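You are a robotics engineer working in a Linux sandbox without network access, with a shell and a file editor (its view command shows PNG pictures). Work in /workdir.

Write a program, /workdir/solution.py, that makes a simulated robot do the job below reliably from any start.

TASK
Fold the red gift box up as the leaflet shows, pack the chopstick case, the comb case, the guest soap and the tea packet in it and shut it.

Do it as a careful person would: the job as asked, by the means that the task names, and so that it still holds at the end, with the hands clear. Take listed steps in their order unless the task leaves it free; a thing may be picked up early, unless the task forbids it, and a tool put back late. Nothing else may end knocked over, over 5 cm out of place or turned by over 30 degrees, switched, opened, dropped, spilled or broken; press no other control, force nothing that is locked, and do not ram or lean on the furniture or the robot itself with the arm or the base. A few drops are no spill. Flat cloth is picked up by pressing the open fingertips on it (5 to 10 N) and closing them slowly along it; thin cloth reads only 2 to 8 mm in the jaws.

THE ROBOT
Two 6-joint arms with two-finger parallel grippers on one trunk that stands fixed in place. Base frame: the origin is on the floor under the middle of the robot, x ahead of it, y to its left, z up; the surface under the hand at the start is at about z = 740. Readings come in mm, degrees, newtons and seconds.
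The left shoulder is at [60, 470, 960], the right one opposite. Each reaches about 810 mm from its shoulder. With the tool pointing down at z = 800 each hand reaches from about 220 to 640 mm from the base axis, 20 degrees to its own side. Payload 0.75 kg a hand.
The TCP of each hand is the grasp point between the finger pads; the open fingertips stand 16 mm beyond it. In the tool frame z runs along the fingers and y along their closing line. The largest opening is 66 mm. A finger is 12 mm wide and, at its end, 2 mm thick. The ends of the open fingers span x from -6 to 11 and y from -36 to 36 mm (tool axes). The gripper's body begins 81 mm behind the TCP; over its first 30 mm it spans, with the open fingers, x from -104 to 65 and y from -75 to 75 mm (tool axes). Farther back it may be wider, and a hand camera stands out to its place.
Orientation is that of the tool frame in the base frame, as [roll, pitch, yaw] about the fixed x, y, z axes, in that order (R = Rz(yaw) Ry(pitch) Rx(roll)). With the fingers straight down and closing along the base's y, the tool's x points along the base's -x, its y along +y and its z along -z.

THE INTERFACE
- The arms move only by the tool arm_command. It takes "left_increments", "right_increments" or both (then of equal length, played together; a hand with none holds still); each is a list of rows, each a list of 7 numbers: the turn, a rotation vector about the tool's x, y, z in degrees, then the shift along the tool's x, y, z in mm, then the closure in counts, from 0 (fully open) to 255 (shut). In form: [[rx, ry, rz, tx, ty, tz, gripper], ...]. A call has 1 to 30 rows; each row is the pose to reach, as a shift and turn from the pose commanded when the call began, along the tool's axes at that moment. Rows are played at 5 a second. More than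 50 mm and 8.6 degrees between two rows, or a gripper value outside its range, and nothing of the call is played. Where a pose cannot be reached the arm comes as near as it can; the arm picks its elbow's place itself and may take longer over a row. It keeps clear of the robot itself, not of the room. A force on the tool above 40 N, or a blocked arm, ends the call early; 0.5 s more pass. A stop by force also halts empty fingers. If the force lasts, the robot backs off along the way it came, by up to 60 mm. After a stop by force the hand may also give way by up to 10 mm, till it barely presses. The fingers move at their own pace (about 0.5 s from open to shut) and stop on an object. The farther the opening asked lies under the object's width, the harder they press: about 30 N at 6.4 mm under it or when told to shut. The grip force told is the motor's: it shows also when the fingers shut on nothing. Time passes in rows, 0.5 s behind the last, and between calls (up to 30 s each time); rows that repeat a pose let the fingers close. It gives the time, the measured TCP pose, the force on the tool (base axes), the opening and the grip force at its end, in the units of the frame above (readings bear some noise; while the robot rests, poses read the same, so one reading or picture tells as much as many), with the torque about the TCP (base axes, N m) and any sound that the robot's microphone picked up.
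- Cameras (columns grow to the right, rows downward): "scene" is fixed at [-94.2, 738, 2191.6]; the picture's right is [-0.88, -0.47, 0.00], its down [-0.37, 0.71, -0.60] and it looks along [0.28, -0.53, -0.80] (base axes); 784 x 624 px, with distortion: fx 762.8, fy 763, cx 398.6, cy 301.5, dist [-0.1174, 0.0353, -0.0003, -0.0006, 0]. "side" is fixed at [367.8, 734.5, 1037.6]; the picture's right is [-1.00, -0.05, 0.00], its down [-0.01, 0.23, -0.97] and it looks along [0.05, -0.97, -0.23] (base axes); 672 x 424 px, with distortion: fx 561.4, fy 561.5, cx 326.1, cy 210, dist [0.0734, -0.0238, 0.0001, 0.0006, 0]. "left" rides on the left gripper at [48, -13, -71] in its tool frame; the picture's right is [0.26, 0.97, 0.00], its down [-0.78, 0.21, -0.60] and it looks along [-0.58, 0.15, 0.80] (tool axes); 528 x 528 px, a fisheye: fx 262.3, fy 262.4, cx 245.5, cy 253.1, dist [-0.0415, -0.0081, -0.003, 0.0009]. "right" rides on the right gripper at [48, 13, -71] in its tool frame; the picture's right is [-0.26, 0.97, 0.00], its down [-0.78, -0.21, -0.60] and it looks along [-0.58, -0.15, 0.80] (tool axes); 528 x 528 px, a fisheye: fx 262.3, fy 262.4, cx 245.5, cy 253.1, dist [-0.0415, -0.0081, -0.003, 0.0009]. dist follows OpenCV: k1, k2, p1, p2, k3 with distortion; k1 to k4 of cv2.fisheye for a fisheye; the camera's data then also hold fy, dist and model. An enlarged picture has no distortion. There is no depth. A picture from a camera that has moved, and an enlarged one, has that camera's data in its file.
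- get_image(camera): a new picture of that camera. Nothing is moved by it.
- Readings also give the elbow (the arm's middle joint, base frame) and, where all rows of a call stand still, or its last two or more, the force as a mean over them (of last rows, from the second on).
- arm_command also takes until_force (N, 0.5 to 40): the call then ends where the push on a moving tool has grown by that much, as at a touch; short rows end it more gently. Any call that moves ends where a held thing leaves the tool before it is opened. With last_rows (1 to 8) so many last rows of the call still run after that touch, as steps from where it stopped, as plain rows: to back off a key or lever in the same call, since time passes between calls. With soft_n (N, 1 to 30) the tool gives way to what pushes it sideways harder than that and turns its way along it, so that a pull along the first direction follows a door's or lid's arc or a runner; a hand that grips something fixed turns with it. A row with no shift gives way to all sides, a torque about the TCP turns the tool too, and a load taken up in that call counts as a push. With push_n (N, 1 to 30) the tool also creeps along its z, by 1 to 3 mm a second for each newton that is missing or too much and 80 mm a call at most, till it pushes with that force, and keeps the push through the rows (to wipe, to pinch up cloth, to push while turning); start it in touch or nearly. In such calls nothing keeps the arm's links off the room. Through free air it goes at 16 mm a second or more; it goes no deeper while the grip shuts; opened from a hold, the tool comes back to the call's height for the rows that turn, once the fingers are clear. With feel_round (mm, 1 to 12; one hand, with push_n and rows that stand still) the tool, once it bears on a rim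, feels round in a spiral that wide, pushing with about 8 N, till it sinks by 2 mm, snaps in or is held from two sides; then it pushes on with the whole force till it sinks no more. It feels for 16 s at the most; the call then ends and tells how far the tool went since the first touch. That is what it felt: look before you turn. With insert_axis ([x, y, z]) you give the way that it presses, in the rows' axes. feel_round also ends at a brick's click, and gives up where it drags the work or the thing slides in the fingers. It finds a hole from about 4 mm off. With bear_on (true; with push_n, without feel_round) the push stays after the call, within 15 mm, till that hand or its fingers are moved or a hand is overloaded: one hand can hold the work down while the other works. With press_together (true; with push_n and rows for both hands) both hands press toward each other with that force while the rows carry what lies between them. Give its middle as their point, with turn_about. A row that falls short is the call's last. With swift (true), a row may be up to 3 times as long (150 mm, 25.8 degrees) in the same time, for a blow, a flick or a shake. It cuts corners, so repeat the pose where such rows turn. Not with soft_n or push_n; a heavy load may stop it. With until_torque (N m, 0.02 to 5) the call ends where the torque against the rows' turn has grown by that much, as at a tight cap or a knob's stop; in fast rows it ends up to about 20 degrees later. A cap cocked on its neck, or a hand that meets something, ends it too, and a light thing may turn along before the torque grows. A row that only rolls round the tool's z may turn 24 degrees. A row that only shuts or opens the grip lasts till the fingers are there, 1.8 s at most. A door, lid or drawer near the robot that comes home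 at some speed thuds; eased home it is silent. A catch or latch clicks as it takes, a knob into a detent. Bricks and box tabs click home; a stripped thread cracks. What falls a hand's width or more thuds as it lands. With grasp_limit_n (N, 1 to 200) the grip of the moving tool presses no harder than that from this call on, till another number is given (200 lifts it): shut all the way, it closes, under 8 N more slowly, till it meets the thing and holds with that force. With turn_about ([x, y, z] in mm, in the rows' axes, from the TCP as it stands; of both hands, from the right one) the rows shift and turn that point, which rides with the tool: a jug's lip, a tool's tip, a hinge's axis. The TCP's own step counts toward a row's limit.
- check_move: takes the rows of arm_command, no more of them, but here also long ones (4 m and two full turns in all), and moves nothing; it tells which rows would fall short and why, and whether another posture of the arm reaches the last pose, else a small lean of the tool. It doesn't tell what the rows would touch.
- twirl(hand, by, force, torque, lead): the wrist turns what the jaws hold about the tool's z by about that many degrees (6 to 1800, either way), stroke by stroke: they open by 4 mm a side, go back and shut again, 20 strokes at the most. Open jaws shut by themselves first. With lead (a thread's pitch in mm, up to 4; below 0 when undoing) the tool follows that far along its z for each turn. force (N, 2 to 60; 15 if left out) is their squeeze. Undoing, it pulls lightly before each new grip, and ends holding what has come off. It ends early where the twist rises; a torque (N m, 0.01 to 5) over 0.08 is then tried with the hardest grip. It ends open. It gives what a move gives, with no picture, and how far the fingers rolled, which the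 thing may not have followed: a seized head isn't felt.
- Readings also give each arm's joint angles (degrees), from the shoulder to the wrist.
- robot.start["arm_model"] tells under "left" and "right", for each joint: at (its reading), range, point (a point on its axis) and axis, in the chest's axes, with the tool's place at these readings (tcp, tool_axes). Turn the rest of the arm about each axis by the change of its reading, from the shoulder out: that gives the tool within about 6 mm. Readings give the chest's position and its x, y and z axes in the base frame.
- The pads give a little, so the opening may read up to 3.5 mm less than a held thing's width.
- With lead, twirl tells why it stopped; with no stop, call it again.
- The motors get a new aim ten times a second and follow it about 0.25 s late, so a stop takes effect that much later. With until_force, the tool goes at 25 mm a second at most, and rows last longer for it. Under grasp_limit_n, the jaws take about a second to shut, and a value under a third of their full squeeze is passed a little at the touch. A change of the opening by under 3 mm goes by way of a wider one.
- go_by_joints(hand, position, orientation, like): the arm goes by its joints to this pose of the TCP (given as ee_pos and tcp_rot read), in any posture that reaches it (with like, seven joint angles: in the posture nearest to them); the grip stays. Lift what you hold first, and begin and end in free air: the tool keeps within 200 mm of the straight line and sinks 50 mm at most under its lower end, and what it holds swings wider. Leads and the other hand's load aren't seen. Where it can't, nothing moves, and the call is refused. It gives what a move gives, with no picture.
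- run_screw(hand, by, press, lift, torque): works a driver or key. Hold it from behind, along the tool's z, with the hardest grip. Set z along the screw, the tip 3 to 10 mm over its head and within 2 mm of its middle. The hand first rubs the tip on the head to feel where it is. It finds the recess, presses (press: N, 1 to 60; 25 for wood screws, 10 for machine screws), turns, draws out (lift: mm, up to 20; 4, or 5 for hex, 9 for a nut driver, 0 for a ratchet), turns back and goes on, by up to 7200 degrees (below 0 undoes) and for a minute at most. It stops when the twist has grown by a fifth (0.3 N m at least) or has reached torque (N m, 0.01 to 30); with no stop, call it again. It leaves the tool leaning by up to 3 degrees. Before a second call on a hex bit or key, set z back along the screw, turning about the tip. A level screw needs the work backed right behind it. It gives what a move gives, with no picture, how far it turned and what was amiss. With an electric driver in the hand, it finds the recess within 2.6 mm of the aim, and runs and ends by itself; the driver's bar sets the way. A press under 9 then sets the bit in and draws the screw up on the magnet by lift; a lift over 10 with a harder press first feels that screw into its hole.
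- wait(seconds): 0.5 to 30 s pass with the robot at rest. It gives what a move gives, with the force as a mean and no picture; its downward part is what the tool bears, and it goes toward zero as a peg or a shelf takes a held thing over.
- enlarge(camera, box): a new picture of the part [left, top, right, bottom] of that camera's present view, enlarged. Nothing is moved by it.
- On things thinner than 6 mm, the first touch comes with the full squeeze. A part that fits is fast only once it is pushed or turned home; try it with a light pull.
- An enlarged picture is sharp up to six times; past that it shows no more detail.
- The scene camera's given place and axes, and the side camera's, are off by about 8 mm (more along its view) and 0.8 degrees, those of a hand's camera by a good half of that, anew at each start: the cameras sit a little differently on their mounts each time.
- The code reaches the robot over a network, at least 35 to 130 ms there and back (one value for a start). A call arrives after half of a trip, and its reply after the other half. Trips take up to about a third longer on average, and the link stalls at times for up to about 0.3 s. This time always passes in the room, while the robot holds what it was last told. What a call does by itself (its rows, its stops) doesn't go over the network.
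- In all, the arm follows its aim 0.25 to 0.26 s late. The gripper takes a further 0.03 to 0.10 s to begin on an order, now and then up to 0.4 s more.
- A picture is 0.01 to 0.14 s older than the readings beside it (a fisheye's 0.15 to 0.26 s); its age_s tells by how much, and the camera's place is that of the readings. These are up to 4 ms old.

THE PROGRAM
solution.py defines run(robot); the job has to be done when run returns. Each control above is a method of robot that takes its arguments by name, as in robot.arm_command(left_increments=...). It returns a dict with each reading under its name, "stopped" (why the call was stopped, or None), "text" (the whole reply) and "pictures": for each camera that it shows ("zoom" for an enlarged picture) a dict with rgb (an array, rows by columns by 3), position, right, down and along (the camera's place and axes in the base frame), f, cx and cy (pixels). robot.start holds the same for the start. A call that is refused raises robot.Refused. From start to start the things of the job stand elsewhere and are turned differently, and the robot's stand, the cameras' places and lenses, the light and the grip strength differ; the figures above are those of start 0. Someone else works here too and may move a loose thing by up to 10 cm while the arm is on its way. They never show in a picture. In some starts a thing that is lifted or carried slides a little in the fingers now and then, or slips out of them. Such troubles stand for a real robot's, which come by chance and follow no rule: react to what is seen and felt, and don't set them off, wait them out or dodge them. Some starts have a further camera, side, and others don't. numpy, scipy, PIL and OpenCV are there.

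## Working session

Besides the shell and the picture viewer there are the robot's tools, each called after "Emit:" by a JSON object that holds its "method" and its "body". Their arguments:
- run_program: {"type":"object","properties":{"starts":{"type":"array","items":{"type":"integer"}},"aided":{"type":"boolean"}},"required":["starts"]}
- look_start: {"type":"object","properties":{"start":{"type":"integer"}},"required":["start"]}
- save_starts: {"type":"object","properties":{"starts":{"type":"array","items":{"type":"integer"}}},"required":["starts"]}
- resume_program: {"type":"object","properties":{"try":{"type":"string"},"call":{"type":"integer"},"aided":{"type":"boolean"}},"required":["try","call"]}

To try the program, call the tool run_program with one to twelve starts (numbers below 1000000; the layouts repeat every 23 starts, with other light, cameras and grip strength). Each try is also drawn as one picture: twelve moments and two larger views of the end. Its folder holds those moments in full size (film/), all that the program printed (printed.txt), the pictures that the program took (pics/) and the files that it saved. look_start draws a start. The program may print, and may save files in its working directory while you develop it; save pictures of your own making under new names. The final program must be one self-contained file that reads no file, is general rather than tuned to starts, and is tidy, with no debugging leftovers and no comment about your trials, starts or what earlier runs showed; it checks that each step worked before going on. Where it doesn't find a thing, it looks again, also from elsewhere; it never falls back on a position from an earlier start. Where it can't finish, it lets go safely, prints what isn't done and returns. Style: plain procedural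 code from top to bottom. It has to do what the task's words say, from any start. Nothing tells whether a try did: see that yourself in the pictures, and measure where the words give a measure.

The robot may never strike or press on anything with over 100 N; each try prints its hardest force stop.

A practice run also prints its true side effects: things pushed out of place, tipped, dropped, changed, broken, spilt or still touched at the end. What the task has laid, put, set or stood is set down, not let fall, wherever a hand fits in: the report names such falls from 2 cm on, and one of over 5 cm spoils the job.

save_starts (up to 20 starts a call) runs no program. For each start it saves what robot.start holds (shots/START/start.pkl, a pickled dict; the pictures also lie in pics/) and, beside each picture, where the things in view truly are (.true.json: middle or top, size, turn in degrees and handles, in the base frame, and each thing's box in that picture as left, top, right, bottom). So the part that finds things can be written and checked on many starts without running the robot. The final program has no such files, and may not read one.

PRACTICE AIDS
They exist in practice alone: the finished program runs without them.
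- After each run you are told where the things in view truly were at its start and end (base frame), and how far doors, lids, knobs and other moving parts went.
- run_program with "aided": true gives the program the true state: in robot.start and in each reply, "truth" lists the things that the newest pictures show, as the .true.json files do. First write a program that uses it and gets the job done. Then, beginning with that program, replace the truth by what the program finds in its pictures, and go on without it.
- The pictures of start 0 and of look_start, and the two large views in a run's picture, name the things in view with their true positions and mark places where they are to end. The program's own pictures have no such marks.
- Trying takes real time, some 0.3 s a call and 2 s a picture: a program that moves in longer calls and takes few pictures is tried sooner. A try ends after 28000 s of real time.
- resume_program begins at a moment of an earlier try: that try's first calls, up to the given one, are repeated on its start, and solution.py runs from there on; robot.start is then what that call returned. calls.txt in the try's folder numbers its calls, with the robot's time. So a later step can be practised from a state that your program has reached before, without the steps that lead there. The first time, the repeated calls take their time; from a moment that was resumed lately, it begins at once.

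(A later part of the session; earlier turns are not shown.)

```bash
cd /workdir; cat src/e_calib.py src/f_things.py src/g_air.py src/g_hold.py
```

```text
# ---------------------------------------------------------------- getting ready

PARK = {'right': vec(250, -400, 985)}


def choose_park():
    """Choose the place for the left hand at which its arm hides least of the table from the scene camera."""
    eye = camera_pose(STATE['robot'].start['pictures']['scene'])[1]
    rays = GRID[15:150:10, 130:330:10].reshape(-1, 3) - eye
    rays /= np.linalg.norm(rays, axis=1)[:, None]

    def hidden(place):
        joints = chain('left', joints_for('left', place, tool(0, 0, 0)))[2]
        arm = np.linspace(joints, np.vstack([joints[1:], place]), 6).reshape(-1, 1, 3) - eye
        return (np.linalg.norm(np.cross(arm, rays), axis=2).min(0) < 65).sum()

    PARK['left'] = min((vec(x, y, 985) for x, y in ((280, 420), (480, 480), (400, 830), (240, 860))), key=hidden)


def park(hand):
    p, R = aim(hand)
    move(hand, [(vec(p[0], p[1], max(p[2], 930)), R)], 200)
    swing(hand, PARK[hand], tool(0, 0, 0), OPEN)


def vantage_pose(hand):
    """Where the hand's camera sees the whole box between the open fingers."""
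    s = SIDE[hand]
    return vec(BOX['x'] + 10, BOX['y'] + 260 * s, TABLE + 235), tool(90 * s, 42, 0)


def find_blank():
    """Find the flat blank with the scene camera; gives the picture that shows it."""
    picture = take('scene')
    place = best_place(top_view(picture, card_evidence(picture), 0), [(1, p[3]) for p in PANELS.values()], range(-180, 180, 8))
    BOX.update(zip(BOX, place[1:]))
    picture = zoom(at(70, 0, 0), 270)
    x, _, agreed = match([picture], dict(x=8, y=8, yaw=4), [FIXED])
    if agreed.sum() < 100:
        raise Failed('the flat box is not to be seen')
    BOX.update(zip(BOX, x))
    return picture


def fit_arms(hands, seen):
    """Joint offsets, shifts, camera mounts and the blank's place that explain what the hands saw and felt of it."""
    spread = np.r_[30, 30, 1.2, np.tile(vec(0.7, 0.7, 0.7, 4, 4, 4, 7, 7, 1.5, 4, 4, 4, 0.5, 0.5, 0.5), len(hands))]

    def errors(x):
        BOX.update(zip(BOX, seen + x[:3]))
        (B, b), result = frames(BOX)['base'], []
        for hand, values in zip(hands, x[3:].reshape(-1, 15)):
            ARM[hand].update(offset=values[:6], shift=values[6:9], mount=values[9:])
            for q, R, t, root in ARM[hand]['views']:
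                Rm, tm = hand_camera(hand, q)
                result.extend(root @ np.r_[tm - B @ t - b, turn_vector(Rm @ R.T @ B.T)])
            for q in ARM[hand]['touches']:
                p, R = tip_at(hand, q)
                result.append((p[2] - drop(R) - TABLE - CARD) / 0.1)
        return np.r_[result, x / spread]

    start = np.concatenate([box_place() - seen,
                            *[ARM[hand][key] for hand in hands for key in ('offset', 'shift', 'mount')]])
    fit = least_squares(errors, start, loss='soft_l1', f_scale=2, x_scale=spread, ftol=1e-4)
    return np.sqrt(np.mean(errors(fit.x) ** 2))


def viewpoints(hand):
    """Postures for the hand like those it will work in: about the blank, then over its own side of the table."""
    s, poses = SIDE[hand], [vantage_pose(hand)]
    for x, y, z, azimuth, tilt, spin in (
            (330, 30, 900, 130, 25, -30), (400, 0, 860, 170, 35, -10), (330, -10, 830, 110, 35, 20),
            (300, 40, 850, 80, 25, 50), (370, 60, 880, 110, 5, 0), (390, 20, 830, 120, 25, -60),
            (310, 0, 870, 140, 35, -100), (290, -20, 840, 100, 30, -60)):
        p, R = vec(x + 0.5 * (BOX['x'] - 350), s * y + 0.6 * BOX['y'], z), tool(s * azimuth, tilt, s * spin)
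        while joints_for(hand, p, R) is None or joints_for(hand, p, R)[2] < 25:
            p = p + 10 * unit(vec(60, 470 * s, z) - p)
        poses.append((p, R))
    return poses + [(vec(x, 300 * s - 100, 970), tool(0, 0, 0)) for x in (510, 330)]


def calibrate(hand, seen):
    """Look at the flat blank from many postures and learn where the hand truly is; gives the pictures."""
    arm, pictures = ARM[hand], []
    arm.update(views=[], touches=[])
    for pose in viewpoints(hand):
        if pictures:
            move(hand, [pose])
        else:
            swing(hand, *pose, OPEN)
        rest()
        note_rest(hand)
        pictures.append(take(hand))
        slack = vec(10, 10, 10, 4, 4, 4) if arm['views'] else vec(20, 20, 10, 4, 4, 4)
        x, covariance, agreed = match(pictures[-1:], {}, [slack])
        if agreed.sum() > 60 and agreed.mean() > 0.75:
            (R, t), (B, b) = corrected(pictures[-1]['pose'], x[-6:]), frames(BOX)['base']
            root = np.linalg.cholesky(np.linalg.inv(covariance[-6:, -6:] + np.diag(vec(.3, .3, .3, .07, .07, .07) ** 2)))
            arm['views'].append((pictures[-1]['joints'], B.T @ R, B.T @ (t - b), root.T))
            fit_arms([hand], seen)
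    park(hand)
    brightness = np.percentile([p['rgb'][..., 0] / np.percentile(p['rgb'][..., 0], 85) for p in pictures], 75, axis=0)
    arm['blind'] = cv2.dilate(np.uint8(brightness < 0.45), np.ones((7, 7))) > 0
    return pictures


def touch_blank(hand):
    """Feel the height of the blank with the fingertips."""
    s = SIDE[hand]
    R = tool(s * 110, 35 if hand == 'left' else 15, 0)
    swing(hand, at(0, 70 * s, 130), R, SHUT)
    move(hand, [(at(0, 70 * s, 30), R)], 150)
    move(hand, [(at(0, 70 * s, -4), R)], 30)
    ARM[hand]['touches'].append(read_joints(hand))
    move(hand, [(at(0, 70 * s, 60), R)])
    park(hand)


def calibrate_all():
    """Bring both hands and the scene camera into one frame by way of the blank; gives the pictures taken."""
    for _ in range(3):
        find_blank()
        seen = box_place()
        pictures = calibrate('left', seen) + calibrate('right', seen)
        close_up = find_blank()
        moved = np.any(np.abs(box_place() - seen) > (1.5, 1.5, 0.5))
        if moved or min(len(ARM[hand]['views']) for hand in SIDE) < 6:
            continue
        pictures.append(take('scene'))
        for hand in SIDE:
            touch_blank(hand)
        if fit_arms(list(SIDE), seen) < 2.5:
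            STATE['scene error'] = match([close_up], {}, [vec(10, 10, 10, 0.8, 0.8, 0.8)])[0][-6:]
            for picture in pictures[:-1]:
                picture['pose'] = hand_camera(picture['camera'], picture['joints'])
            with_pose(pictures[-1], 'scene')
            return pictures
    raise Failed('the hands could not take their bearings from the blank')


# ---------------------------------------------------------------- the things on the table

# name: length, width, height
ITEMS = {'guest soap': (62, 40, 18), 'tea packet': (58, 42, 18), 'comb case': (85, 36, 16),
         'chopstick case': (140, 26, 17)}
# name: x, y, yaw of each that lies on the table
LYING = {}


def colours(picture):
    """Masks of the pixels that look like the bare table and like each of the things to pack."""
    if 'colours' not in picture:
        f = np.log(cv2.GaussianBlur(picture['rgb'].astype(np.float32), (0, 0), 0.8) + 3)
        f = np.stack([f[..., 1], f[..., 0] - f[..., 1], f[..., 2] - f[..., 1]], -1)
        table = top_view(picture, f, 0)[10:150:2, 40:340:2].reshape(-1, 3)
        table = table[table[:, 0] > np.percentile(table[table[:, 0] > 0, 0], 90) - 0.3]
        light, red, blue = np.moveaxis(f - np.median(table, axis=0), -1, 0)
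        uneven = cv2.morphologyEx(light, cv2.MORPH_GRADIENT, np.ones((3, 3))) > 0.07
        uneven = cv2.morphologyEx(np.uint8(uneven), cv2.MORPH_CLOSE, np.ones((9, 9))) > 0
        masks = {'table': (light > -0.6) & (np.abs(red) < 0.1) & (np.abs(blue) < 0.12),
                 'bare': (light > -0.6) & (np.abs(red) < 0.07) & (np.abs(blue) < 0.055) & ~uneven,
                 'guest soap': (red > 0.14) & (blue > 0.08) & (blue > 0.25 * red),
                 'tea packet': (blue < -0.5) & (red < 0.55) & (light > -1),
                 'comb case': (red < -0.3) & (blue < 0.1),
                 'chopstick case': (np.abs(red) < 0.4) & ((light < -0.8) | ((blue > 0.12) & (red < 0.05))),
                 'card': (red > 0.55) & (np.abs(blue) < 0.4)}
        seen = ~ARM[picture['camera']]['blind'] if picture['camera'] in SIDE else True
        picture['colours'] = {name: np.float32(mask & seen) for name, mask in masks.items()}
    return picture['colours']


def footprint(name, place=(0, 0, 0), margin=0):
    """The corners of a lying thing's outline."""
    half = vec(*ITEMS[name][:2]) / 2 + margin
    return vec((1, 1), (-1, 1), (-1, -1), (1, -1)) * half @ rot(Z, place[2])[:2, :2].T + place[:2]


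def find_item(name, pictures, near=None):
    """Where a thing lies, as x, y, yaw, searched for everywhere or near a place; None if it does not show."""
    height = ITEMS[name][2]
    shown, bare = (np.sum([top_view(p, sum(colours(p)[n] for n in names), height / 2) for p in pictures], 0)
                   for names in ([name], ['table', 'card']))
    allowed = (GRID[..., 0] > 230) & (near is None or np.linalg.norm(GRID[..., :2] - near[:2], axis=2) < 130)
    score, *place = best_place((shown - bare) / (shown + bare + 0.2), [(-1, footprint(name, margin=9)), (1, footprint(name))],
                               range(0, 180, 10), allowed)

    def covers(place):
        corners, total = np.vstack([np.c_[footprint(name, place), [TABLE + z] * 4] for z in (0, height)]), vec(0, 0, 0)
        for picture in pictures:
            hull = cv2.convexHull(np.float32(project(picture, corners)))[:, 0]
            low, high = np.int32(np.clip([hull.min(0), hull.max(0) + 2], 0, picture['rgb'].shape[1::-1]))
            if np.all(high > low):
                mask = np.zeros((high - low)[::-1], np.uint8)
                cv2.fillConvexPoly(mask, np.int32(16 * (hull - low)), 1, shift=4)
                total += [(colours(picture)[n][low[1]:high[1], low[0]:high[0]] * mask).sum() for n in (name, 'table', 'card')]
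        return total[0] - total[1] - total[2], total[0] / (total.sum() + 1)

    place = vec(*place)
    for step in (4, 4, 2, 2, 1, 1, 0.5):
        for axis in np.eye(3):
            place = max((place + k * step * axis for k in (0, -1, 1)), key=lambda option: covers(option)[0])
    found_item(name, pictures, score, covers(place)[1], place)  #dev
    least = (0.38, 0.5) if name == 'chopstick case' else (0.56, 0.7)
    return place if score > least[0] and covers(place)[1] > least[1] else None


def survey(pictures):
    """Find what stands on the table: the space above which no picture shows the bare table or the blank."""
    heights = np.arange(8, 230, 12)
    points = GRID[12::2, ::2, None] + heights[:, None] * Z
    bare, seen = np.zeros(points.shape[:3]), np.zeros(points.shape[:3])
    R, t = rim_frames(BOX)
    for picture in pictures:
        blank = silhouette(picture, np.einsum('nij,nj->ni', R, RIM_CORNER) + t, picture['pose'], 1)
        free = np.maximum(colours(picture)['bare'], cv2.dilate(colours(picture)['card'] * blank, np.ones((9, 9))))
        visible = np.float32(~ARM[picture['camera']]['blind']) if picture['camera'] in SIDE else np.ones_like(free)
        pixels = project(picture, points.reshape(len(points), -1, 3)).astype(np.float32)
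        for total, values in ((bare, free), (seen, visible)):
            total += cv2.remap(values, pixels[..., 0], pixels[..., 1], cv2.INTER_NEAREST).reshape(total.shape)
    solid = np.logical_and.accumulate(bare <= 0.15 * seen, axis=2)
    for name, place in LYING.items():
        solid[distance_to(name, place, points[:, :, 0]) < np.where(solid[:, :, 4], 9, 20)] = False
    STATE['solid'] = points[solid & ~binary_erosion(solid, border_value=1)]


def distance_to(name, place, points):
    """How far points lie from a lying thing, seen from above."""
    local = (points[..., :2] - place[:2]) @ rot(Z, place[2])[:2, :2]
    return np.linalg.norm(np.maximum(np.abs(local) - vec(*ITEMS[name][:2]) / 2, 0), axis=-1)


# ---------------------------------------------------------------- finding a way through the air

# blocks that make up a hand: from and to along the tool's x, along its y, and behind the fingertips
HAND_PARTS = [(-23, 17, -76, 76, 88, 118), (-33, 27, -36, 36, 118, 235), (15, 62, -26, 26, 85, 112),
              (-113, -20, -23, 23, 115, 160)]
HAND_CORNERS = vec((0, -33, 0), (0, 33, 0), *[(x, y, -d) for part in HAND_PARTS
                                              for x, y, d in itertools.product(part[:2], part[2:4], part[4:])])
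ROBOT_PLATE = vec(*[(x, y, z) for x, z in ((183, 790), (183, 811), (183, 832), (160, 832), (135, 832)) for y in range(-600, 601, 12)])


def room(p, R, gap, points):
    """How far a hand, with what it carries, stays from the points; below zero they lie within it."""
    points = points[np.linalg.norm(points - (p - 100 * R[:, 2]), axis=1) < 190]
    x, y, d = ((points - p) @ R * (1, 1, -1)).T
    y, wide, thick = np.abs(y), np.interp(d, (0, 46, 66, 88), (5, 22, 28, 22)), np.interp(d, (0, 46, 66), (1.5, 22, 27))
    parts = [(-wide, wide, gap / 2, gap / 2 + thick, 0, 88), *HAND_PARTS]
    if STATE['carrying']:
        half = ITEMS[STATE['carrying']][0] / 2 + 12
        parts.append((-half, half, -gap / 2, gap / 2, -12, 15))
    least = 40
    for x0, x1, y0, y1, d0, d1 in parts:
        beyond = np.maximum([x0 - x, y0 - y, d0 - d], [x - x1, y - y1, d - d1])
        least = (np.linalg.norm(np.maximum(beyond, 0), axis=0) + np.minimum(beyond.max(0), 0)).min(initial=least)
    return least


def loose_things(but=None):
    """Points on the raised parts of the box and on the lying things."""
    points = [card_points(BOX)]
    for name, place in LYING.items():
        if name != but:
            corners = np.c_[footprint(name, place), [TABLE + ITEMS[name][2]] * 4]
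            points.append(np.linspace(corners, np.roll(corners, 1, 0), 12).reshape(-1, 3))
    points = np.vstack(points)
    return points[points[:, 2] > TABLE + 5]


def travel(hand, p, R, grip=None):
    """Go through the air to a pose, by the plainest of several ways that keeps well clear of everything."""
    grip = ARM[hand]['grip'] if grip is None else grip
    other, other_axes = aim(OTHER[hand])
    points = np.vstack([loose_things(STATE['carrying']), STATE['solid'], ROBOT_PLATE, other + HAND_CORNERS @ other_axes.T])
    beside = vec(380, BOX['y'] + 260 * SIDE[hand], TABLE + 170)

    def ways_out(p, R):
        back, aside = p - 70 * R[:, 2], 120 * SIDE[hand] * Y
        low, high = (np.maximum(p, (TABLE + height) * Z) * Z + p * (1, 1, 0) for height in (130, 260))
        return [[(q, R) for q in places]
                for places in ([], [back], [low], [back, back + aside], [low, low + aside], [low, beside], [high])]

    def lack(rows):
        poses = [tip_at(hand, q) for q in rows]
        gaps = np.linspace(STATE['reply'][hand + '_finger_gap'], 66 * (1 - grip / 255), len(rows))
        rooms = vec(*[min(room(p, R, gaps[0] if STATE['carrying'] else gap, points), p[2] + (HAND_CORNERS @ R[2]).min() - TABLE)
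                      for (p, R), gap in zip(poses, gaps)])
        gone = np.cumsum(vec(4, 4, 4, 2, 2, 1) @ np.abs(np.diff(rows, axis=0, prepend=rows[:1])).T)
        return (np.minimum(25, np.minimum(rooms[0] + 0.15 * gone, rooms[-1] + 0.15 * (gone[-1] - gone))) - rooms).max()

    ways = [even_rows(hand, out + into[::-1] + [(p, R)]) for out in ways_out(*aim(hand)) for into in ways_out(p, R)]
    best, least = None, np.inf
    for rows in sorted(filter(None, ways), key=len):
        missing = lack(rows)
        if missing < least - 1:
            best, least = rows, missing
        if least < 5:
            break
    travelled(hand, p, least, best)  #dev
    if best is None:
        raise Failed('the %s hand cannot reach %s' % (hand, np.round(p)))
    play({hand: best[1:]}, {hand: grip}, gradual=True)


def look(hand, *loose):
    """Find the box anew, with the angles of its loose creases; where it does not show, from farther off."""
    for offset in ((0, 0, 0), (-70, 30, 40), (70, 30, 40)):
        p, R = vantage_pose(hand)
        travel(hand, p + vec(1, SIDE[hand], 1) * offset, R, OPEN)
        regain(hand)
        rest()
        if locate([zoom(at(30, 0, 50), 270), take(hand)], loose):
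            return
    raise Failed('the box is not to be seen in the shape it should have')


def get_clear(hand):
    """After a stop, let go and draw the hand back."""
    STATE['carrying'] = None
    ARM[hand].update(aim=read_joints(hand), push=np.zeros(3))
    set_grip(hand, counts(min(66, STATE['reply'][hand + '_finger_gap'] + 12)), grasp_limit_n=200)
    withdraw(hand, 60, 60)


def achieve(what, hand, action, loose, done, tries=3):
    """Do something to the box and look; repeat that till the look shows it done."""
    for _ in range(tries):
        try:
            action()
        except Stopped as stop:
            print('stopped while trying to %s: %s' % (what, stop))
            get_clear(hand)
        look(hand, *loose)
        if done():
            return
        print('NOT DONE', what)  #dev
    raise Failed('could not ' + what)


# ---------------------------------------------------------------- holding, sliding and lifting the card

def way(u, v, w=0):
    """The room's direction for a direction in box axes."""
    return rot(Z, BOX['yaw']) @ vec(u, v, w)


def press(spots, force, grip=SHUT):
    """Set the fingertips on the card, {hand: (u, v, axes)}, and press with that force."""
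    for hand, (u, v, R) in spots.items():
        travel(hand, at(u, v, 30), R, grip)
    move_both({hand: [(at(u, v, CARD + drop(R) - 0.5), R)] for hand, (u, v, R) in spots.items()}, 40)
    play({hand: [ARM[hand]['aim']] * 3 for hand in spots}, None, dict.fromkeys(spots, -force * Z))


def slide_path(goal):
    """Places of the blank from here to the goal; it comes away from the leaflet before it has turned far."""
    places = np.linspace(box_place(), goal, 6)
    places[:, 0] = np.minimum(places[:, 0], np.interp(range(6), (0, 2), places[[0, -1], 0]))
    return places


def slide_spot(hand, places):
    """Where and how a hand can press on the blank in all those places: u, v, axes."""
    s = SIDE[hand]
    spots = [(20 - 10 * s, s * v, tool(110 * s, tilt + 5 * s, -20 * s)) for tilt in (5, 17, 30) for v in (130, 160, 190)]
    return max(spots, key=lambda spot: min(4, *[ease(hand, vec(x, y, TABLE) + rot(Z, yaw) @ vec(*spot[:2], 0), spot[2])
                                                for x, y, yaw in places]))


def slide_box(goal):
    """Draw the card over the table under both hands' fingertips."""
    places = slide_path(goal)
    press({hand: slide_spot(hand, places) for hand in SIDE}, 5)
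    spots = {hand: in_box(tip(hand)[0]) * vec(1, 1, 0) for hand in SIDE}
    paths = {hand: [vec(x, y, aim(hand)[0][2]) + rot(Z, yaw) @ spots[hand] for x, y, yaw in places[1:]] for hand in SIDE}
    drags = {}
    for hand in SIDE:
        ahead = unit(paths[hand][-1] - aim(hand)[0])
        force = 11 - 5 * ahead @ unit(aim(hand)[0] - vec(60, 470 * SIDE[hand], TABLE))
        drags[hand] = force * (0.5 * ahead - Z)
    play({hand: [ARM[hand]['aim']] for hand in SIDE}, None, drags)
    move_together({hand: [(p, None) for p in paths[hand]] for hand in SIDE}, 40)
    move_together({hand: [(aim(hand)[0] + (paths[hand][-1] - tip(hand)[0]) * vec(1, 1, 0), None)] for hand in SIDE}, 25)
    left, right = tip('left')[0], tip('right')[0]
    line, was = left - right, spots['left'] - spots['right']
    yaw = np.degrees(np.arctan2(was[0], was[1]) - np.arctan2(line[0], line[1]))
    centre = (left + right - rot(Z, yaw) @ (spots['left'] + spots['right'])) / 2
    BOX.update(x=centre[0], y=centre[1], yaw=yaw)
    let_go('left', 'right')


def let_go(*hands, height=40):
    """Take the push off without drawing the card along, and lift the hands."""
    for hand in hands:
        ARM[hand]['aim'] = read_joints(hand)
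    play({hand: plan(hand, [(tip(hand)[0] + 2 * Z, None)], 10, 2) for hand in hands}, None, dict.fromkeys(hands, np.zeros(3)))
    move_both({hand: [(aim(hand)[0] + height * Z, None)] for hand in hands})
```

```bash
cd /workdir; cat src/h_fold.py src/i_pack.py
```

```text
# ---------------------------------------------------------------- folding the tray

def flap_pose(hand, x, z, tilt, gap, spin=0, u=-8):
    """The hand leaned outward, its outer fingertip x inside the side's crease and z over the table."""
    s = SIDE[hand]
    return at(u, s * (100.5 - x), z) + gap / 2 * way(0, -s * cosd(tilt), sind(tilt)), lean(90 * s, tilt, spin)


def trace(hand, steps, speed, spin=0, u=-8, force=None):
    """Lead the outer fingertip through the steps (x, z, tilt, gap), with a force (inward, downward)."""
    for x, z, tilt, gap in steps:
        move(hand, [flap_pose(hand, x, z, tilt, gap, spin, u)], speed, counts(gap),
             None if force is None else way(0, -SIDE[hand] * force[0], -force[1]), gradual=True)
        repf('%d %d' % (x, z), hand)  #dev


def round_knee(angle, radius, tilt, gap):
    """The step that has the fingertip on the inner wall while that swings about the slightly raised outer wall's end."""
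    return -56.5 - radius * cosd(angle) - sind(angle), 9 + radius * sind(angle) - 1.5 * cosd(angle), tilt, gap


def shape_flap(hand, outer, top, inner):
    BOX.update({hand + ' outer': outer, hand + ' top': top, hand + ' inner': inner})


def lift_flap(hand):
    """Stroke the side flap's edge off the table, hook under it and bend the inner wall up, so that it stays raised."""
    travel(hand, *flap_pose(hand, -140, 50, 3, 66), OPEN)
    for tilt, reach, force in ((3, -115.3, (8, 4)), (28, -113.3, (4, 2))):
        level = 1.3 * (tilt > 3)
        move(hand, [flap_pose(hand, -127, 8 + level, tilt, 66, 0, -2)])
        trace(hand, [(-125, level - 2, tilt, 66)], 30, u=-2)
        trace(hand, [(reach, level - 1.5, tilt, 66)], 15, force=force)
        if tilt == 3:
            trace(hand, [(reach, 6, tilt, 66)], 15, force=(8, 0))
            trace(hand, [(-126, 6, tilt, 66)], 30, force=(0, 0))
    for step, force in (((-113, 8, 24, 66), 3), ((-112, 18, 16, 66), 3), ((-109, 30, 9, 66), 2), ((-103, 42, 6, 66), 1),
                        ((-95, 52, 6, 66), 0), ((-84, 61, 6, 60), 0), ((-70, 64, 6, 50), 0)):
        shape_flap(hand, 8, step[1], 0)  #dev
        trace(hand, [step], 30, force=(force, 0))
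    trace(hand, [round_knee(75, 47, 8, 40), round_knee(95, 44, 8, 36)], 30)
    shape_flap(hand, 2, 32, 10)
    trace(hand, [round_knee(60, 44, 8, 50), (-120, 34, 8, 66), (-125, 70, 8, 66)], 60)


def hook_flap(hand, spin):
    """Get a fingertip behind the raised inner wall and push that up."""
    travel(hand, *flap_pose(hand, -126, 70, 10, 66, spin), OPEN)
    trace(hand, [(-124, 10, 10, 66), (-112, 13, 10, 66), (-102, 26, 10, 66)], 60, spin)
    shape_flap(hand, 2, 75, 10)
    trace(hand, [round_knee(50, 44, 10, 56), round_knee(70, 44, 10, 44)], 45, spin)


def crease_walls():
    """Pin the front and then the back wall and tip the blank by its right inner wall, so that each keeps a slope."""
    hook_flap('right', 0)
    trace('right', [round_knee(90, 40, 2, 24), (-63.5, 21, 0, 10)], 40, u=0)
    p0, R0 = at(0, -160, 21), lean(-90, 0, 0)
    for name, end, before, most, pin in (('front', -1, 20, 50, (-102, 25, lean(84, 30, -90))),
                                         ('back', 1, 29, 74, (104, 70, lean(92, 33, 5)))):
        mark('crease ' + name)  #dev
        R1, crease = rot(way(0, -end), before) @ R0, at(56 * end, 0, CARD / 2)

        def tip_through(first, last):
            turns = [rot(way(0, end), angle) for angle in np.linspace(first, last, 6)[1:]]
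            move('right', [(crease + Q @ (p0 - crease), Q @ R1) for Q in turns], 50)
            rep('tip %d' % last, 'right', name, 'right outer', 'right top', 'right inner')  #dev

        set_grip('right', counts(10))
        move('right', [(p0, R1)], 60)
        set_grip('right', SHUT)
        let_go('left')
        press({'left': pin}, 14)
        free = 0.535 * (most - 8.5)
        tip_through(0, most)
        rest(2)
        tip_through(most, free)
        let_go('left', height=30)
        move('left', [(aim('left')[0] + way(0, 130, 90), None)])
        tip_through(free, 0)
        BOX[name] = free
        if end < 0:
            press({'left': (0, 60, lean(92, 30, -30))}, 14)
    press({'left': (0, 158, lean(88, 40, -90))}, 22, OPEN)
    set_grip('right', counts(30))
    move('right', [(p0 + way(-15, -25, 30), None), (p0 + way(-30, -30, 75), None)], 60)
    shape_flap('right', 2, 32, 10)


def raise_back_wall():
    """Take the lid's side between the open jaws and swing it far over, so that the back wall stays upright."""
    def fork(angle, off=-12, skew=25, dip=2, r=112):
        return on_wall(1, angle, r, -84, off), rot(way(0, -1), angle) @ lean(skew - 90, 90 - dip, skew + 180)

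    p, R = fork(BOX['back'], -13, np.interp(BOX['back'], (35, 62), (15, 25)), 7)
    travel('right', p + way(0, -70, 40), R, OPEN)
    move('right', [(p + way(0, -70, 0), R)])
    move('right', [(p, R)], 60)
    set_grip('right', 160)
    steps = ((45, -12, 20), (62,), (80,), (98,), (115, -12, 28, 0), (135, -12, 30, -5, 118), (151, -12, 32, -12, 122))
    move('right', [fork(*step) for step in steps if step[0] > BOX['back']], 60)
    rep('over', 'right', 'back', 'lid')  #dev
    rest(30)
    move('right', [fork(130, skew=30, dip=-3), fork(105, dip=0), fork(82, 0)], 60)
    BOX['back'] = 84
    withdraw('right', 85, grip=80)


def raise_front_wall():
    """Hook one finger under the front wall's edge and fold it far over, so that it stays upright."""
    def hook(angle, depth, gap):
        R = lean(180, 16, 90)
        p = on_wall(-1, angle, 56.6, -30, 0.75) + depth * R[:, 2] if angle < 70 \
            else on_wall(-1, angle, 56.6 - depth, -30, 0.75)
        return p + gap / 2 * way(cosd(16), 0, sind(16)), R

    p, R = hook(BOX['front'], 18, 66)
    travel('right', p + way(-5, 0) - 60 * R[:, 2], R, OPEN)
    move('right', [(p + way(-5, 0), R)], 50)
    move('right', [(p, R)], 20)
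    move('right', [hook(angle, depth, 66) for angle, depth in ((30, 16), (45, 13), (70, 10), (90, 10))
                   if angle > BOX['front']], 40)
    set_grip('right', 60)
    move('right', [hook(angle, 10, 50) for angle in (110, 130, 150)], 40)
    rep('over', 'right', 'front')  #dev
    rest(30)
    move('right', [hook(angle, 10, 50) for angle in (125, 100, 72)], 60)
    BOX['front'] = 85
    move('right', [(aim('right')[0] + 60 * Z, None)])


def hold_inside():
    """Press on the floor with the right hand, whose flank then keeps the front wall from tipping in."""
    R = lean(-90, 0, 180)
    travel('right', at(-25, -70, 90), R, 60)
    move('right', [(at(-25, -70, 30), R)])
    press({'right': (-34, -70, R)}, 20, 60)


def fold_ear(hand, wall):
    """Push the ear far round with the shut fingertips, so that it keeps a right angle."""
    s, end, name = SIDE[hand], 1 if wall == 'back' else -1, '%s %s ear' % (hand, wall)
    mark(name)  #dev
    angles = (0, 15, 40, 80, 110, 135, 150)
    # for each angle: the fingertips' height on the ear, and the hand's azimuth, tilt and spin
    if name == 'right back ear':
        postures = ((36, 76, 50, 0), (36, 80, 50, 0), (36, 85, 48, 0), (36, 90, 42, 0), (36, 94, 41, 0), (36, 98, 41, 0),
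                    (36, 100, 42, 0))
    elif wall == 'back':
        postures = ((25, 76, 52, 0), (24, 80, 52, 0), (22, 85, 51, 0), (16, 90, 48, 0), (14, 96, 48, 0), (14, 99, 48, 0),
                    (14, 100, 48, 0))
    else:
        postures = ((20, 165, 24, 0), (20, 160, 22, -5), (18, 145, 19, -40), (16, 120, 18, -100), (14, 90, 21, -150),
                    (14, 75, 24, -170), (14, 65, 24, -175))

    def pose(angle, off):
        height, azimuth, tilt, spin = (np.interp(angle, angles, column) for column in zip(*postures))
        return on_panel(name, end * (56 + height), s * 138.5, -off, angle), lean(s * azimuth, tilt, s * spin)

    p, R = pose(BOX[name], 14)
    travel(hand, p + way(0, 25 * s, 55), R, SHUT)
    move(hand, [(p, R)], 80)
    path = [pose(angle, 6) for angle in angles[:-1] if angle > BOX[name] + 10] + [pose(150, 5)]
    blend(name, 150)  #dev
    move(hand, path, 50)
    blend()  #dev
    rep('over', hand, name, wall)  #dev
    rest(10)
    BOX[name] = 88
    move(hand, [pose(angle, 9) for angle in (135, 110, 80)], 80)
    move(hand, [(aim(hand)[0] + way(0, 15 * s) - 70 * aim(hand)[1][:, 2], None)])
    rep('out', hand, name, wall)  #dev


def right_the_wall(wall):
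    """Push a wall, which its ear has drawn inward, upright again with the left fingertips."""
    start = min(BOX[wall] - 6, 68)
    if wall == 'back':
        R = lean(90, 50, 0)
        travel('left', on_wall(1, start, 120, 175, 17), R, SHUT)
        move('left', [(on_wall(1, start, 120, 124, 17), R)])
        move('left', [(on_wall(1, angle, 120, 124, 17), R) for angle in (80, 91, 78)], 50)
        move('left', [(on_wall(1, 78, 120, 175, 14), R)])
    else:
        R = lean(160, 22, -30)
        travel('left', on_wall(-1, start, 45, 82, 10) + 60 * Z, R, SHUT)
        move('left', [(on_wall(-1, start, 45, 82, 10), R)])
        move('left', [(on_wall(-1, angle, 45, 82, off), R) for angle, off in ((80, 6), (90, 5), (72, 8))], 50)
        move('left', [(aim('left')[0] + 70 * Z, R)])
    BOX[wall] = 84


def bend_knee(hand):
    """Bend both creases of the wall's top well, and lift the outer wall so that a finger fits under it."""
    def clamp(outer, inner, r=38):
        return flap_pose(hand, -58 * cosd(outer) - r * cosd(inner), 58 * sind(outer) + r * sind(inner) + 2,
                         90 - inner, 0, 180)

    hook_flap(hand, 180)
    trace(hand, [round_knee(90, 42, 12, 40), round_knee(112, 42, 16, 40), (-31, 34, 25, 32), (-27, 26, 28, 24)], 45, 180)
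    rest(3)
    trace(hand, [(-34, 38, 22, 32), round_knee(92, 34, 4, 20)], 50, 180)
    move(hand, [clamp(3, 88)], 30, SHUT, gradual=True)
    repf('shut', hand)  #dev
    move(hand, [clamp(15, 92), clamp(30, 98), clamp(52, 100), clamp(22, 98)], 40)
    set_grip(hand, OPEN)
    shape_flap(hand, 18, 67, 10)
    dump('knee', hand)  #dev


def roll_side(hand):
    """Stand the outer wall up with one finger and roll the inner wall down with the other."""
    mark('under')  #dev
    trace(hand, [(-70, 12, 20, 66), (-55, 13, 22, 66)], 50, 180)
    for angle in (35, 50, 65, 78, 89):
        shape_flap(hand, angle, 72, 10); mark('outer')  #dev
        trace(hand, [(-53 * cosd(angle) - sind(angle), 53 * sind(angle) - cosd(angle), 27, 66)], 40, 180)
    shape_flap(hand, 90, 90, 90)
    mark('roll')  #dev
    STATE['clicks'] = 0
    trace(hand, [(-2, 50, 27, 50), (-1, 38, 24, 50), (-1, 27, 15, 42), (-1, 17, 5, 30), (-1, 10, 0, 24)], 20, 180)
    for gap in (5, 3.5, 5.5, 0):
        for z, force in ((19, 0), (10, 12)):
            move(hand, [flap_pose(hand, -2, z, 0, 6, 180)], 8, counts(gap), -force * Z, True)
            repf('%s %s clicks %d' % (gap, z, STATE['clicks']), hand)  #dev
        dry_clicks()  #dev
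        if STATE['clicks'] >= 2:
            set_grip(hand, SHUT)
            BOX.update({'%s %s ear' % (hand, wall): 90 for wall in ('front', 'back')})
            return
        move(hand, [flap_pose(hand, -1, 10, 0, 16, 180)], 20, counts(16), np.zeros(3))
    raise Failed('the %s side wall did not click home' % hand)


def carry_box(hand, place):
    """Draw the box over the table by the side wall that the hand holds."""
    p, R = aim(hand)
    spot, Q = in_box(p), rot(Z, place[2] - BOX['yaw'])
    BOX.update(zip(BOX, place))
    move(hand, [(at(*spot), Q @ R)], 60)
    push(hand, -16 * Z)


# ---------------------------------------------------------------- picking and placing

# name: u and v in the box, the height it rests at, the directions that the hand may give it, how far off its middle it is held
PLACES = {'guest soap': (-2, 52, CARD, (180,), 9), 'tea packet': (-2, -52, CARD, (180,), 9),
          'comb case': (1, 0, CARD, (180,), 12), 'chopstick case': (-14, 0, CARD + 18, (90, -90), 0)}


def seek(name):
    """Look for a thing where it was last seen, and then all over the table."""
    spots = [LYING.pop(name)[:2]] if name in LYING else []
    for x, y in spots + [(360, 200), (540, 130), (360, -400), (540, -400), (540, -200)]:
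        hand = 'left' if y > -60 else 'right'
        travel(hand, vec(np.clip(x - 50, 290, 480), y, TABLE + 240), tool(0, 0, 0), OPEN)
        rest()
        place = find_item(name, [take(hand), take('scene')])
        if place is not None:
            LYING[name] = place
            STATE['solid'] = STATE['solid'][distance_to(name, place, STATE['solid']) > 12]
            return
    raise Failed('the %s is not to be seen' % name)


def grip_pose(name, place, flip, along, across=0, skew=0):
    """The hand's pose on a thing that lies at a place; the hand may lean along it and across it, and stand askew."""
    spin = place[2] + flip
    R = rot(Z, spin + skew) @ rot(X, across) @ tool(0, along, 0)
    low = 5 + ITEMS[name][1] / 2 * abs(R[2, 1])
    return vec(*place[:2], TABLE + low) + PLACES[name][4] * vec(cosd(spin), sind(spin), 0), R


def opening(name):
    return min(66, ITEMS[name][1] + 22)


def can_reach(hand, name, p, R, margin):
    """Whether the arm takes that pose well and the hand keeps the margin from all else."""
    return (ease(hand, p, R) > 0 and ease(hand, p + 100 * Z, R) > -10
            and room(p, R, opening(name), STATE['solid']) > margin - 6
            and room(p, R, opening(name), np.vstack([loose_things(name), ROBOT_PLATE])) > margin)


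def hands_by_nearness(name):
    return sorted(SIDE, key=lambda hand: -SIDE[hand] * LYING[name][1])


def packing_plan(name, margins):
    """The hand, its grip on the thing and its way into the box; None if the thing lies too awkwardly."""
    u, v, floor, directions, _ = PLACES[name]
    for margin, along, across, hand, flip, direction in itertools.product(
            margins, (0, 8, 16), (0, -8, 8), hands_by_nearness(name), (0, 180), directions):
        p, R = grip_pose(name, (*at(u, v, 0)[:2], BOX['yaw'] + direction), 0, along, -8 * np.sign(v))
        if ease(hand, p, R) > 0 and can_reach(hand, name, *grip_pose(name, LYING[name], flip, along, across), margin):
            p = p + floor * Z
            return hand, (flip, along, across), [(at(-40, 0.8 * v, 105), R), (p - 65 * R[:, 2], R), (p, R)]
    return None


def shifting_plan(name, busy):
    """The hand, its grip on the thing and its way to a handy place clear of the busy points; None if there is none."""
    taken = np.vstack([busy, loose_things(name)[:, :2], STATE['solid'][:, :2]])
    taken = np.unique(np.round(taken / 6), axis=0) * 6
    places = sorted((vec(*place) for place in itertools.product(range(270, 521, 20), range(-540, 341, 15), range(0, 360, 30))),
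                    key=lambda place: place[0] + 0.8 * abs(place[1] - LYING[name][1]))
    grips = sorted(itertools.product((0, 180), range(0, 41, 8), (0, -6, 6, -12, 12), (0, -12, 12, -24, 24)),
                   key=lambda grip: grip[1] + 2.5 * abs(grip[2]) + 1.5 * abs(grip[3]))
    for margin in (14, 8, 2):
        ways = ((hand, grip) for grip in grips for hand in hands_by_nearness(name)
                if can_reach(hand, name, *grip_pose(name, LYING[name], *grip), margin))
        for hand, grip in itertools.islice(ways, 1):
            for place in places:
                (p, R), plain = grip_pose(name, place, 0, grip[1]), grip_pose(name, place, 0, 0)
                if (distance_to(name, place, taken).min() > 16 and ease(hand, *plain) > 8
                        and can_reach(hand, name, p, R, margin) and can_reach(hand, name, *plain, margin)):
                    return hand, grip, [(p + 40 * Z, R), (p, R)]
    return None


def holds(hand, name):
    return -5 < STATE['reply'][hand + '_finger_gap'] - ITEMS[name][1] < 6


def still_there(hand, name, grip):
    """Look at a thing from just above it and note where it lies; False if that is not about where it was."""
    before = LYING[name]
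    p, R = grip_pose(name, before, *grip)
    travel(hand, p + 100 * Z, R, OPEN)
    regain(hand)
    rest()
    place = find_item(name, [take(hand)], before)
    if place is None:
        seek(name)
        return False
    place[2] = before[2] + (place[2] - before[2] + 90) % 180 - 90
    LYING[name] = place
    return np.all(np.abs(place - before) < 12)


def carry(hand, name, grip, way_in):
    """Pick a thing up and set it down at the end of the way in; False if it does not stay in the jaws."""
    p, R = grip_pose(name, LYING[name], *grip)
    move(hand, [(p + 35 * Z, R)], grip=counts(opening(name)))
    move(hand, [(p, R)], 40)
    set_grip(hand, SHUT, grasp_limit_n=20)
    rep('took', hand)  #dev
    if not holds(hand, name):
        return False
    STATE['carrying'] = name
    move(hand, [(p + 30 * Z, R)], 40)
    travel(hand, *way_in[0])
    p, R = way_in[-1]
    move(hand, way_in[1:-1] + [(p - 15 * R[:, 2], R)], 80)
    if not holds(hand, name):
        return False
    move(hand, [(p - 4 * Z, R)], 20)
    rep('down', hand)  #dev
    STATE['carrying'] = None
    set_grip(hand, counts(ITEMS[name][1] + 6), grasp_limit_n=200)
    move(hand, way_in[-2::-1], 100)
    spin = np.degrees(np.arctan2(-R[0, 1], R[1, 1]))
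    LYING[name] = vec(*p[:2], spin) - PLACES[name][4] * vec(cosd(spin), sind(spin), 0)
    return True


def transfer(name, make_plan):
    """Move a thing as planned, starting over where it has been moved or has slipped; False if there is no plan."""
    for _ in range(7):
        planned = make_plan()
        print('  plan', name, LYING[name], planned and (planned[:2], planned[2][-1][0]))  #dev
        mark(name)  #dev
        if planned is None:
            return False
        hand, grip, way_in = planned
        if still_there(hand, name, grip):
            try:
                if carry(hand, name, grip, way_in):
                    return True
            except Stopped as stop:
                print('stopped while moving the %s: %s' % (name, stop))
            get_clear(hand)
            seek(name)
    raise Failed('the %s does not stay in the hand' % name)


def patch(x0, x1, y0, y1):
    return np.mgrid[x0:x1 + 1:10, y0:y1 + 1:10].reshape(2, -1).T


def shift(name, busy):
    """Lay a thing in a handy place clear of the busy points; False if there is no way to."""
    return transfer(name, lambda: shifting_plan(name, busy))
```

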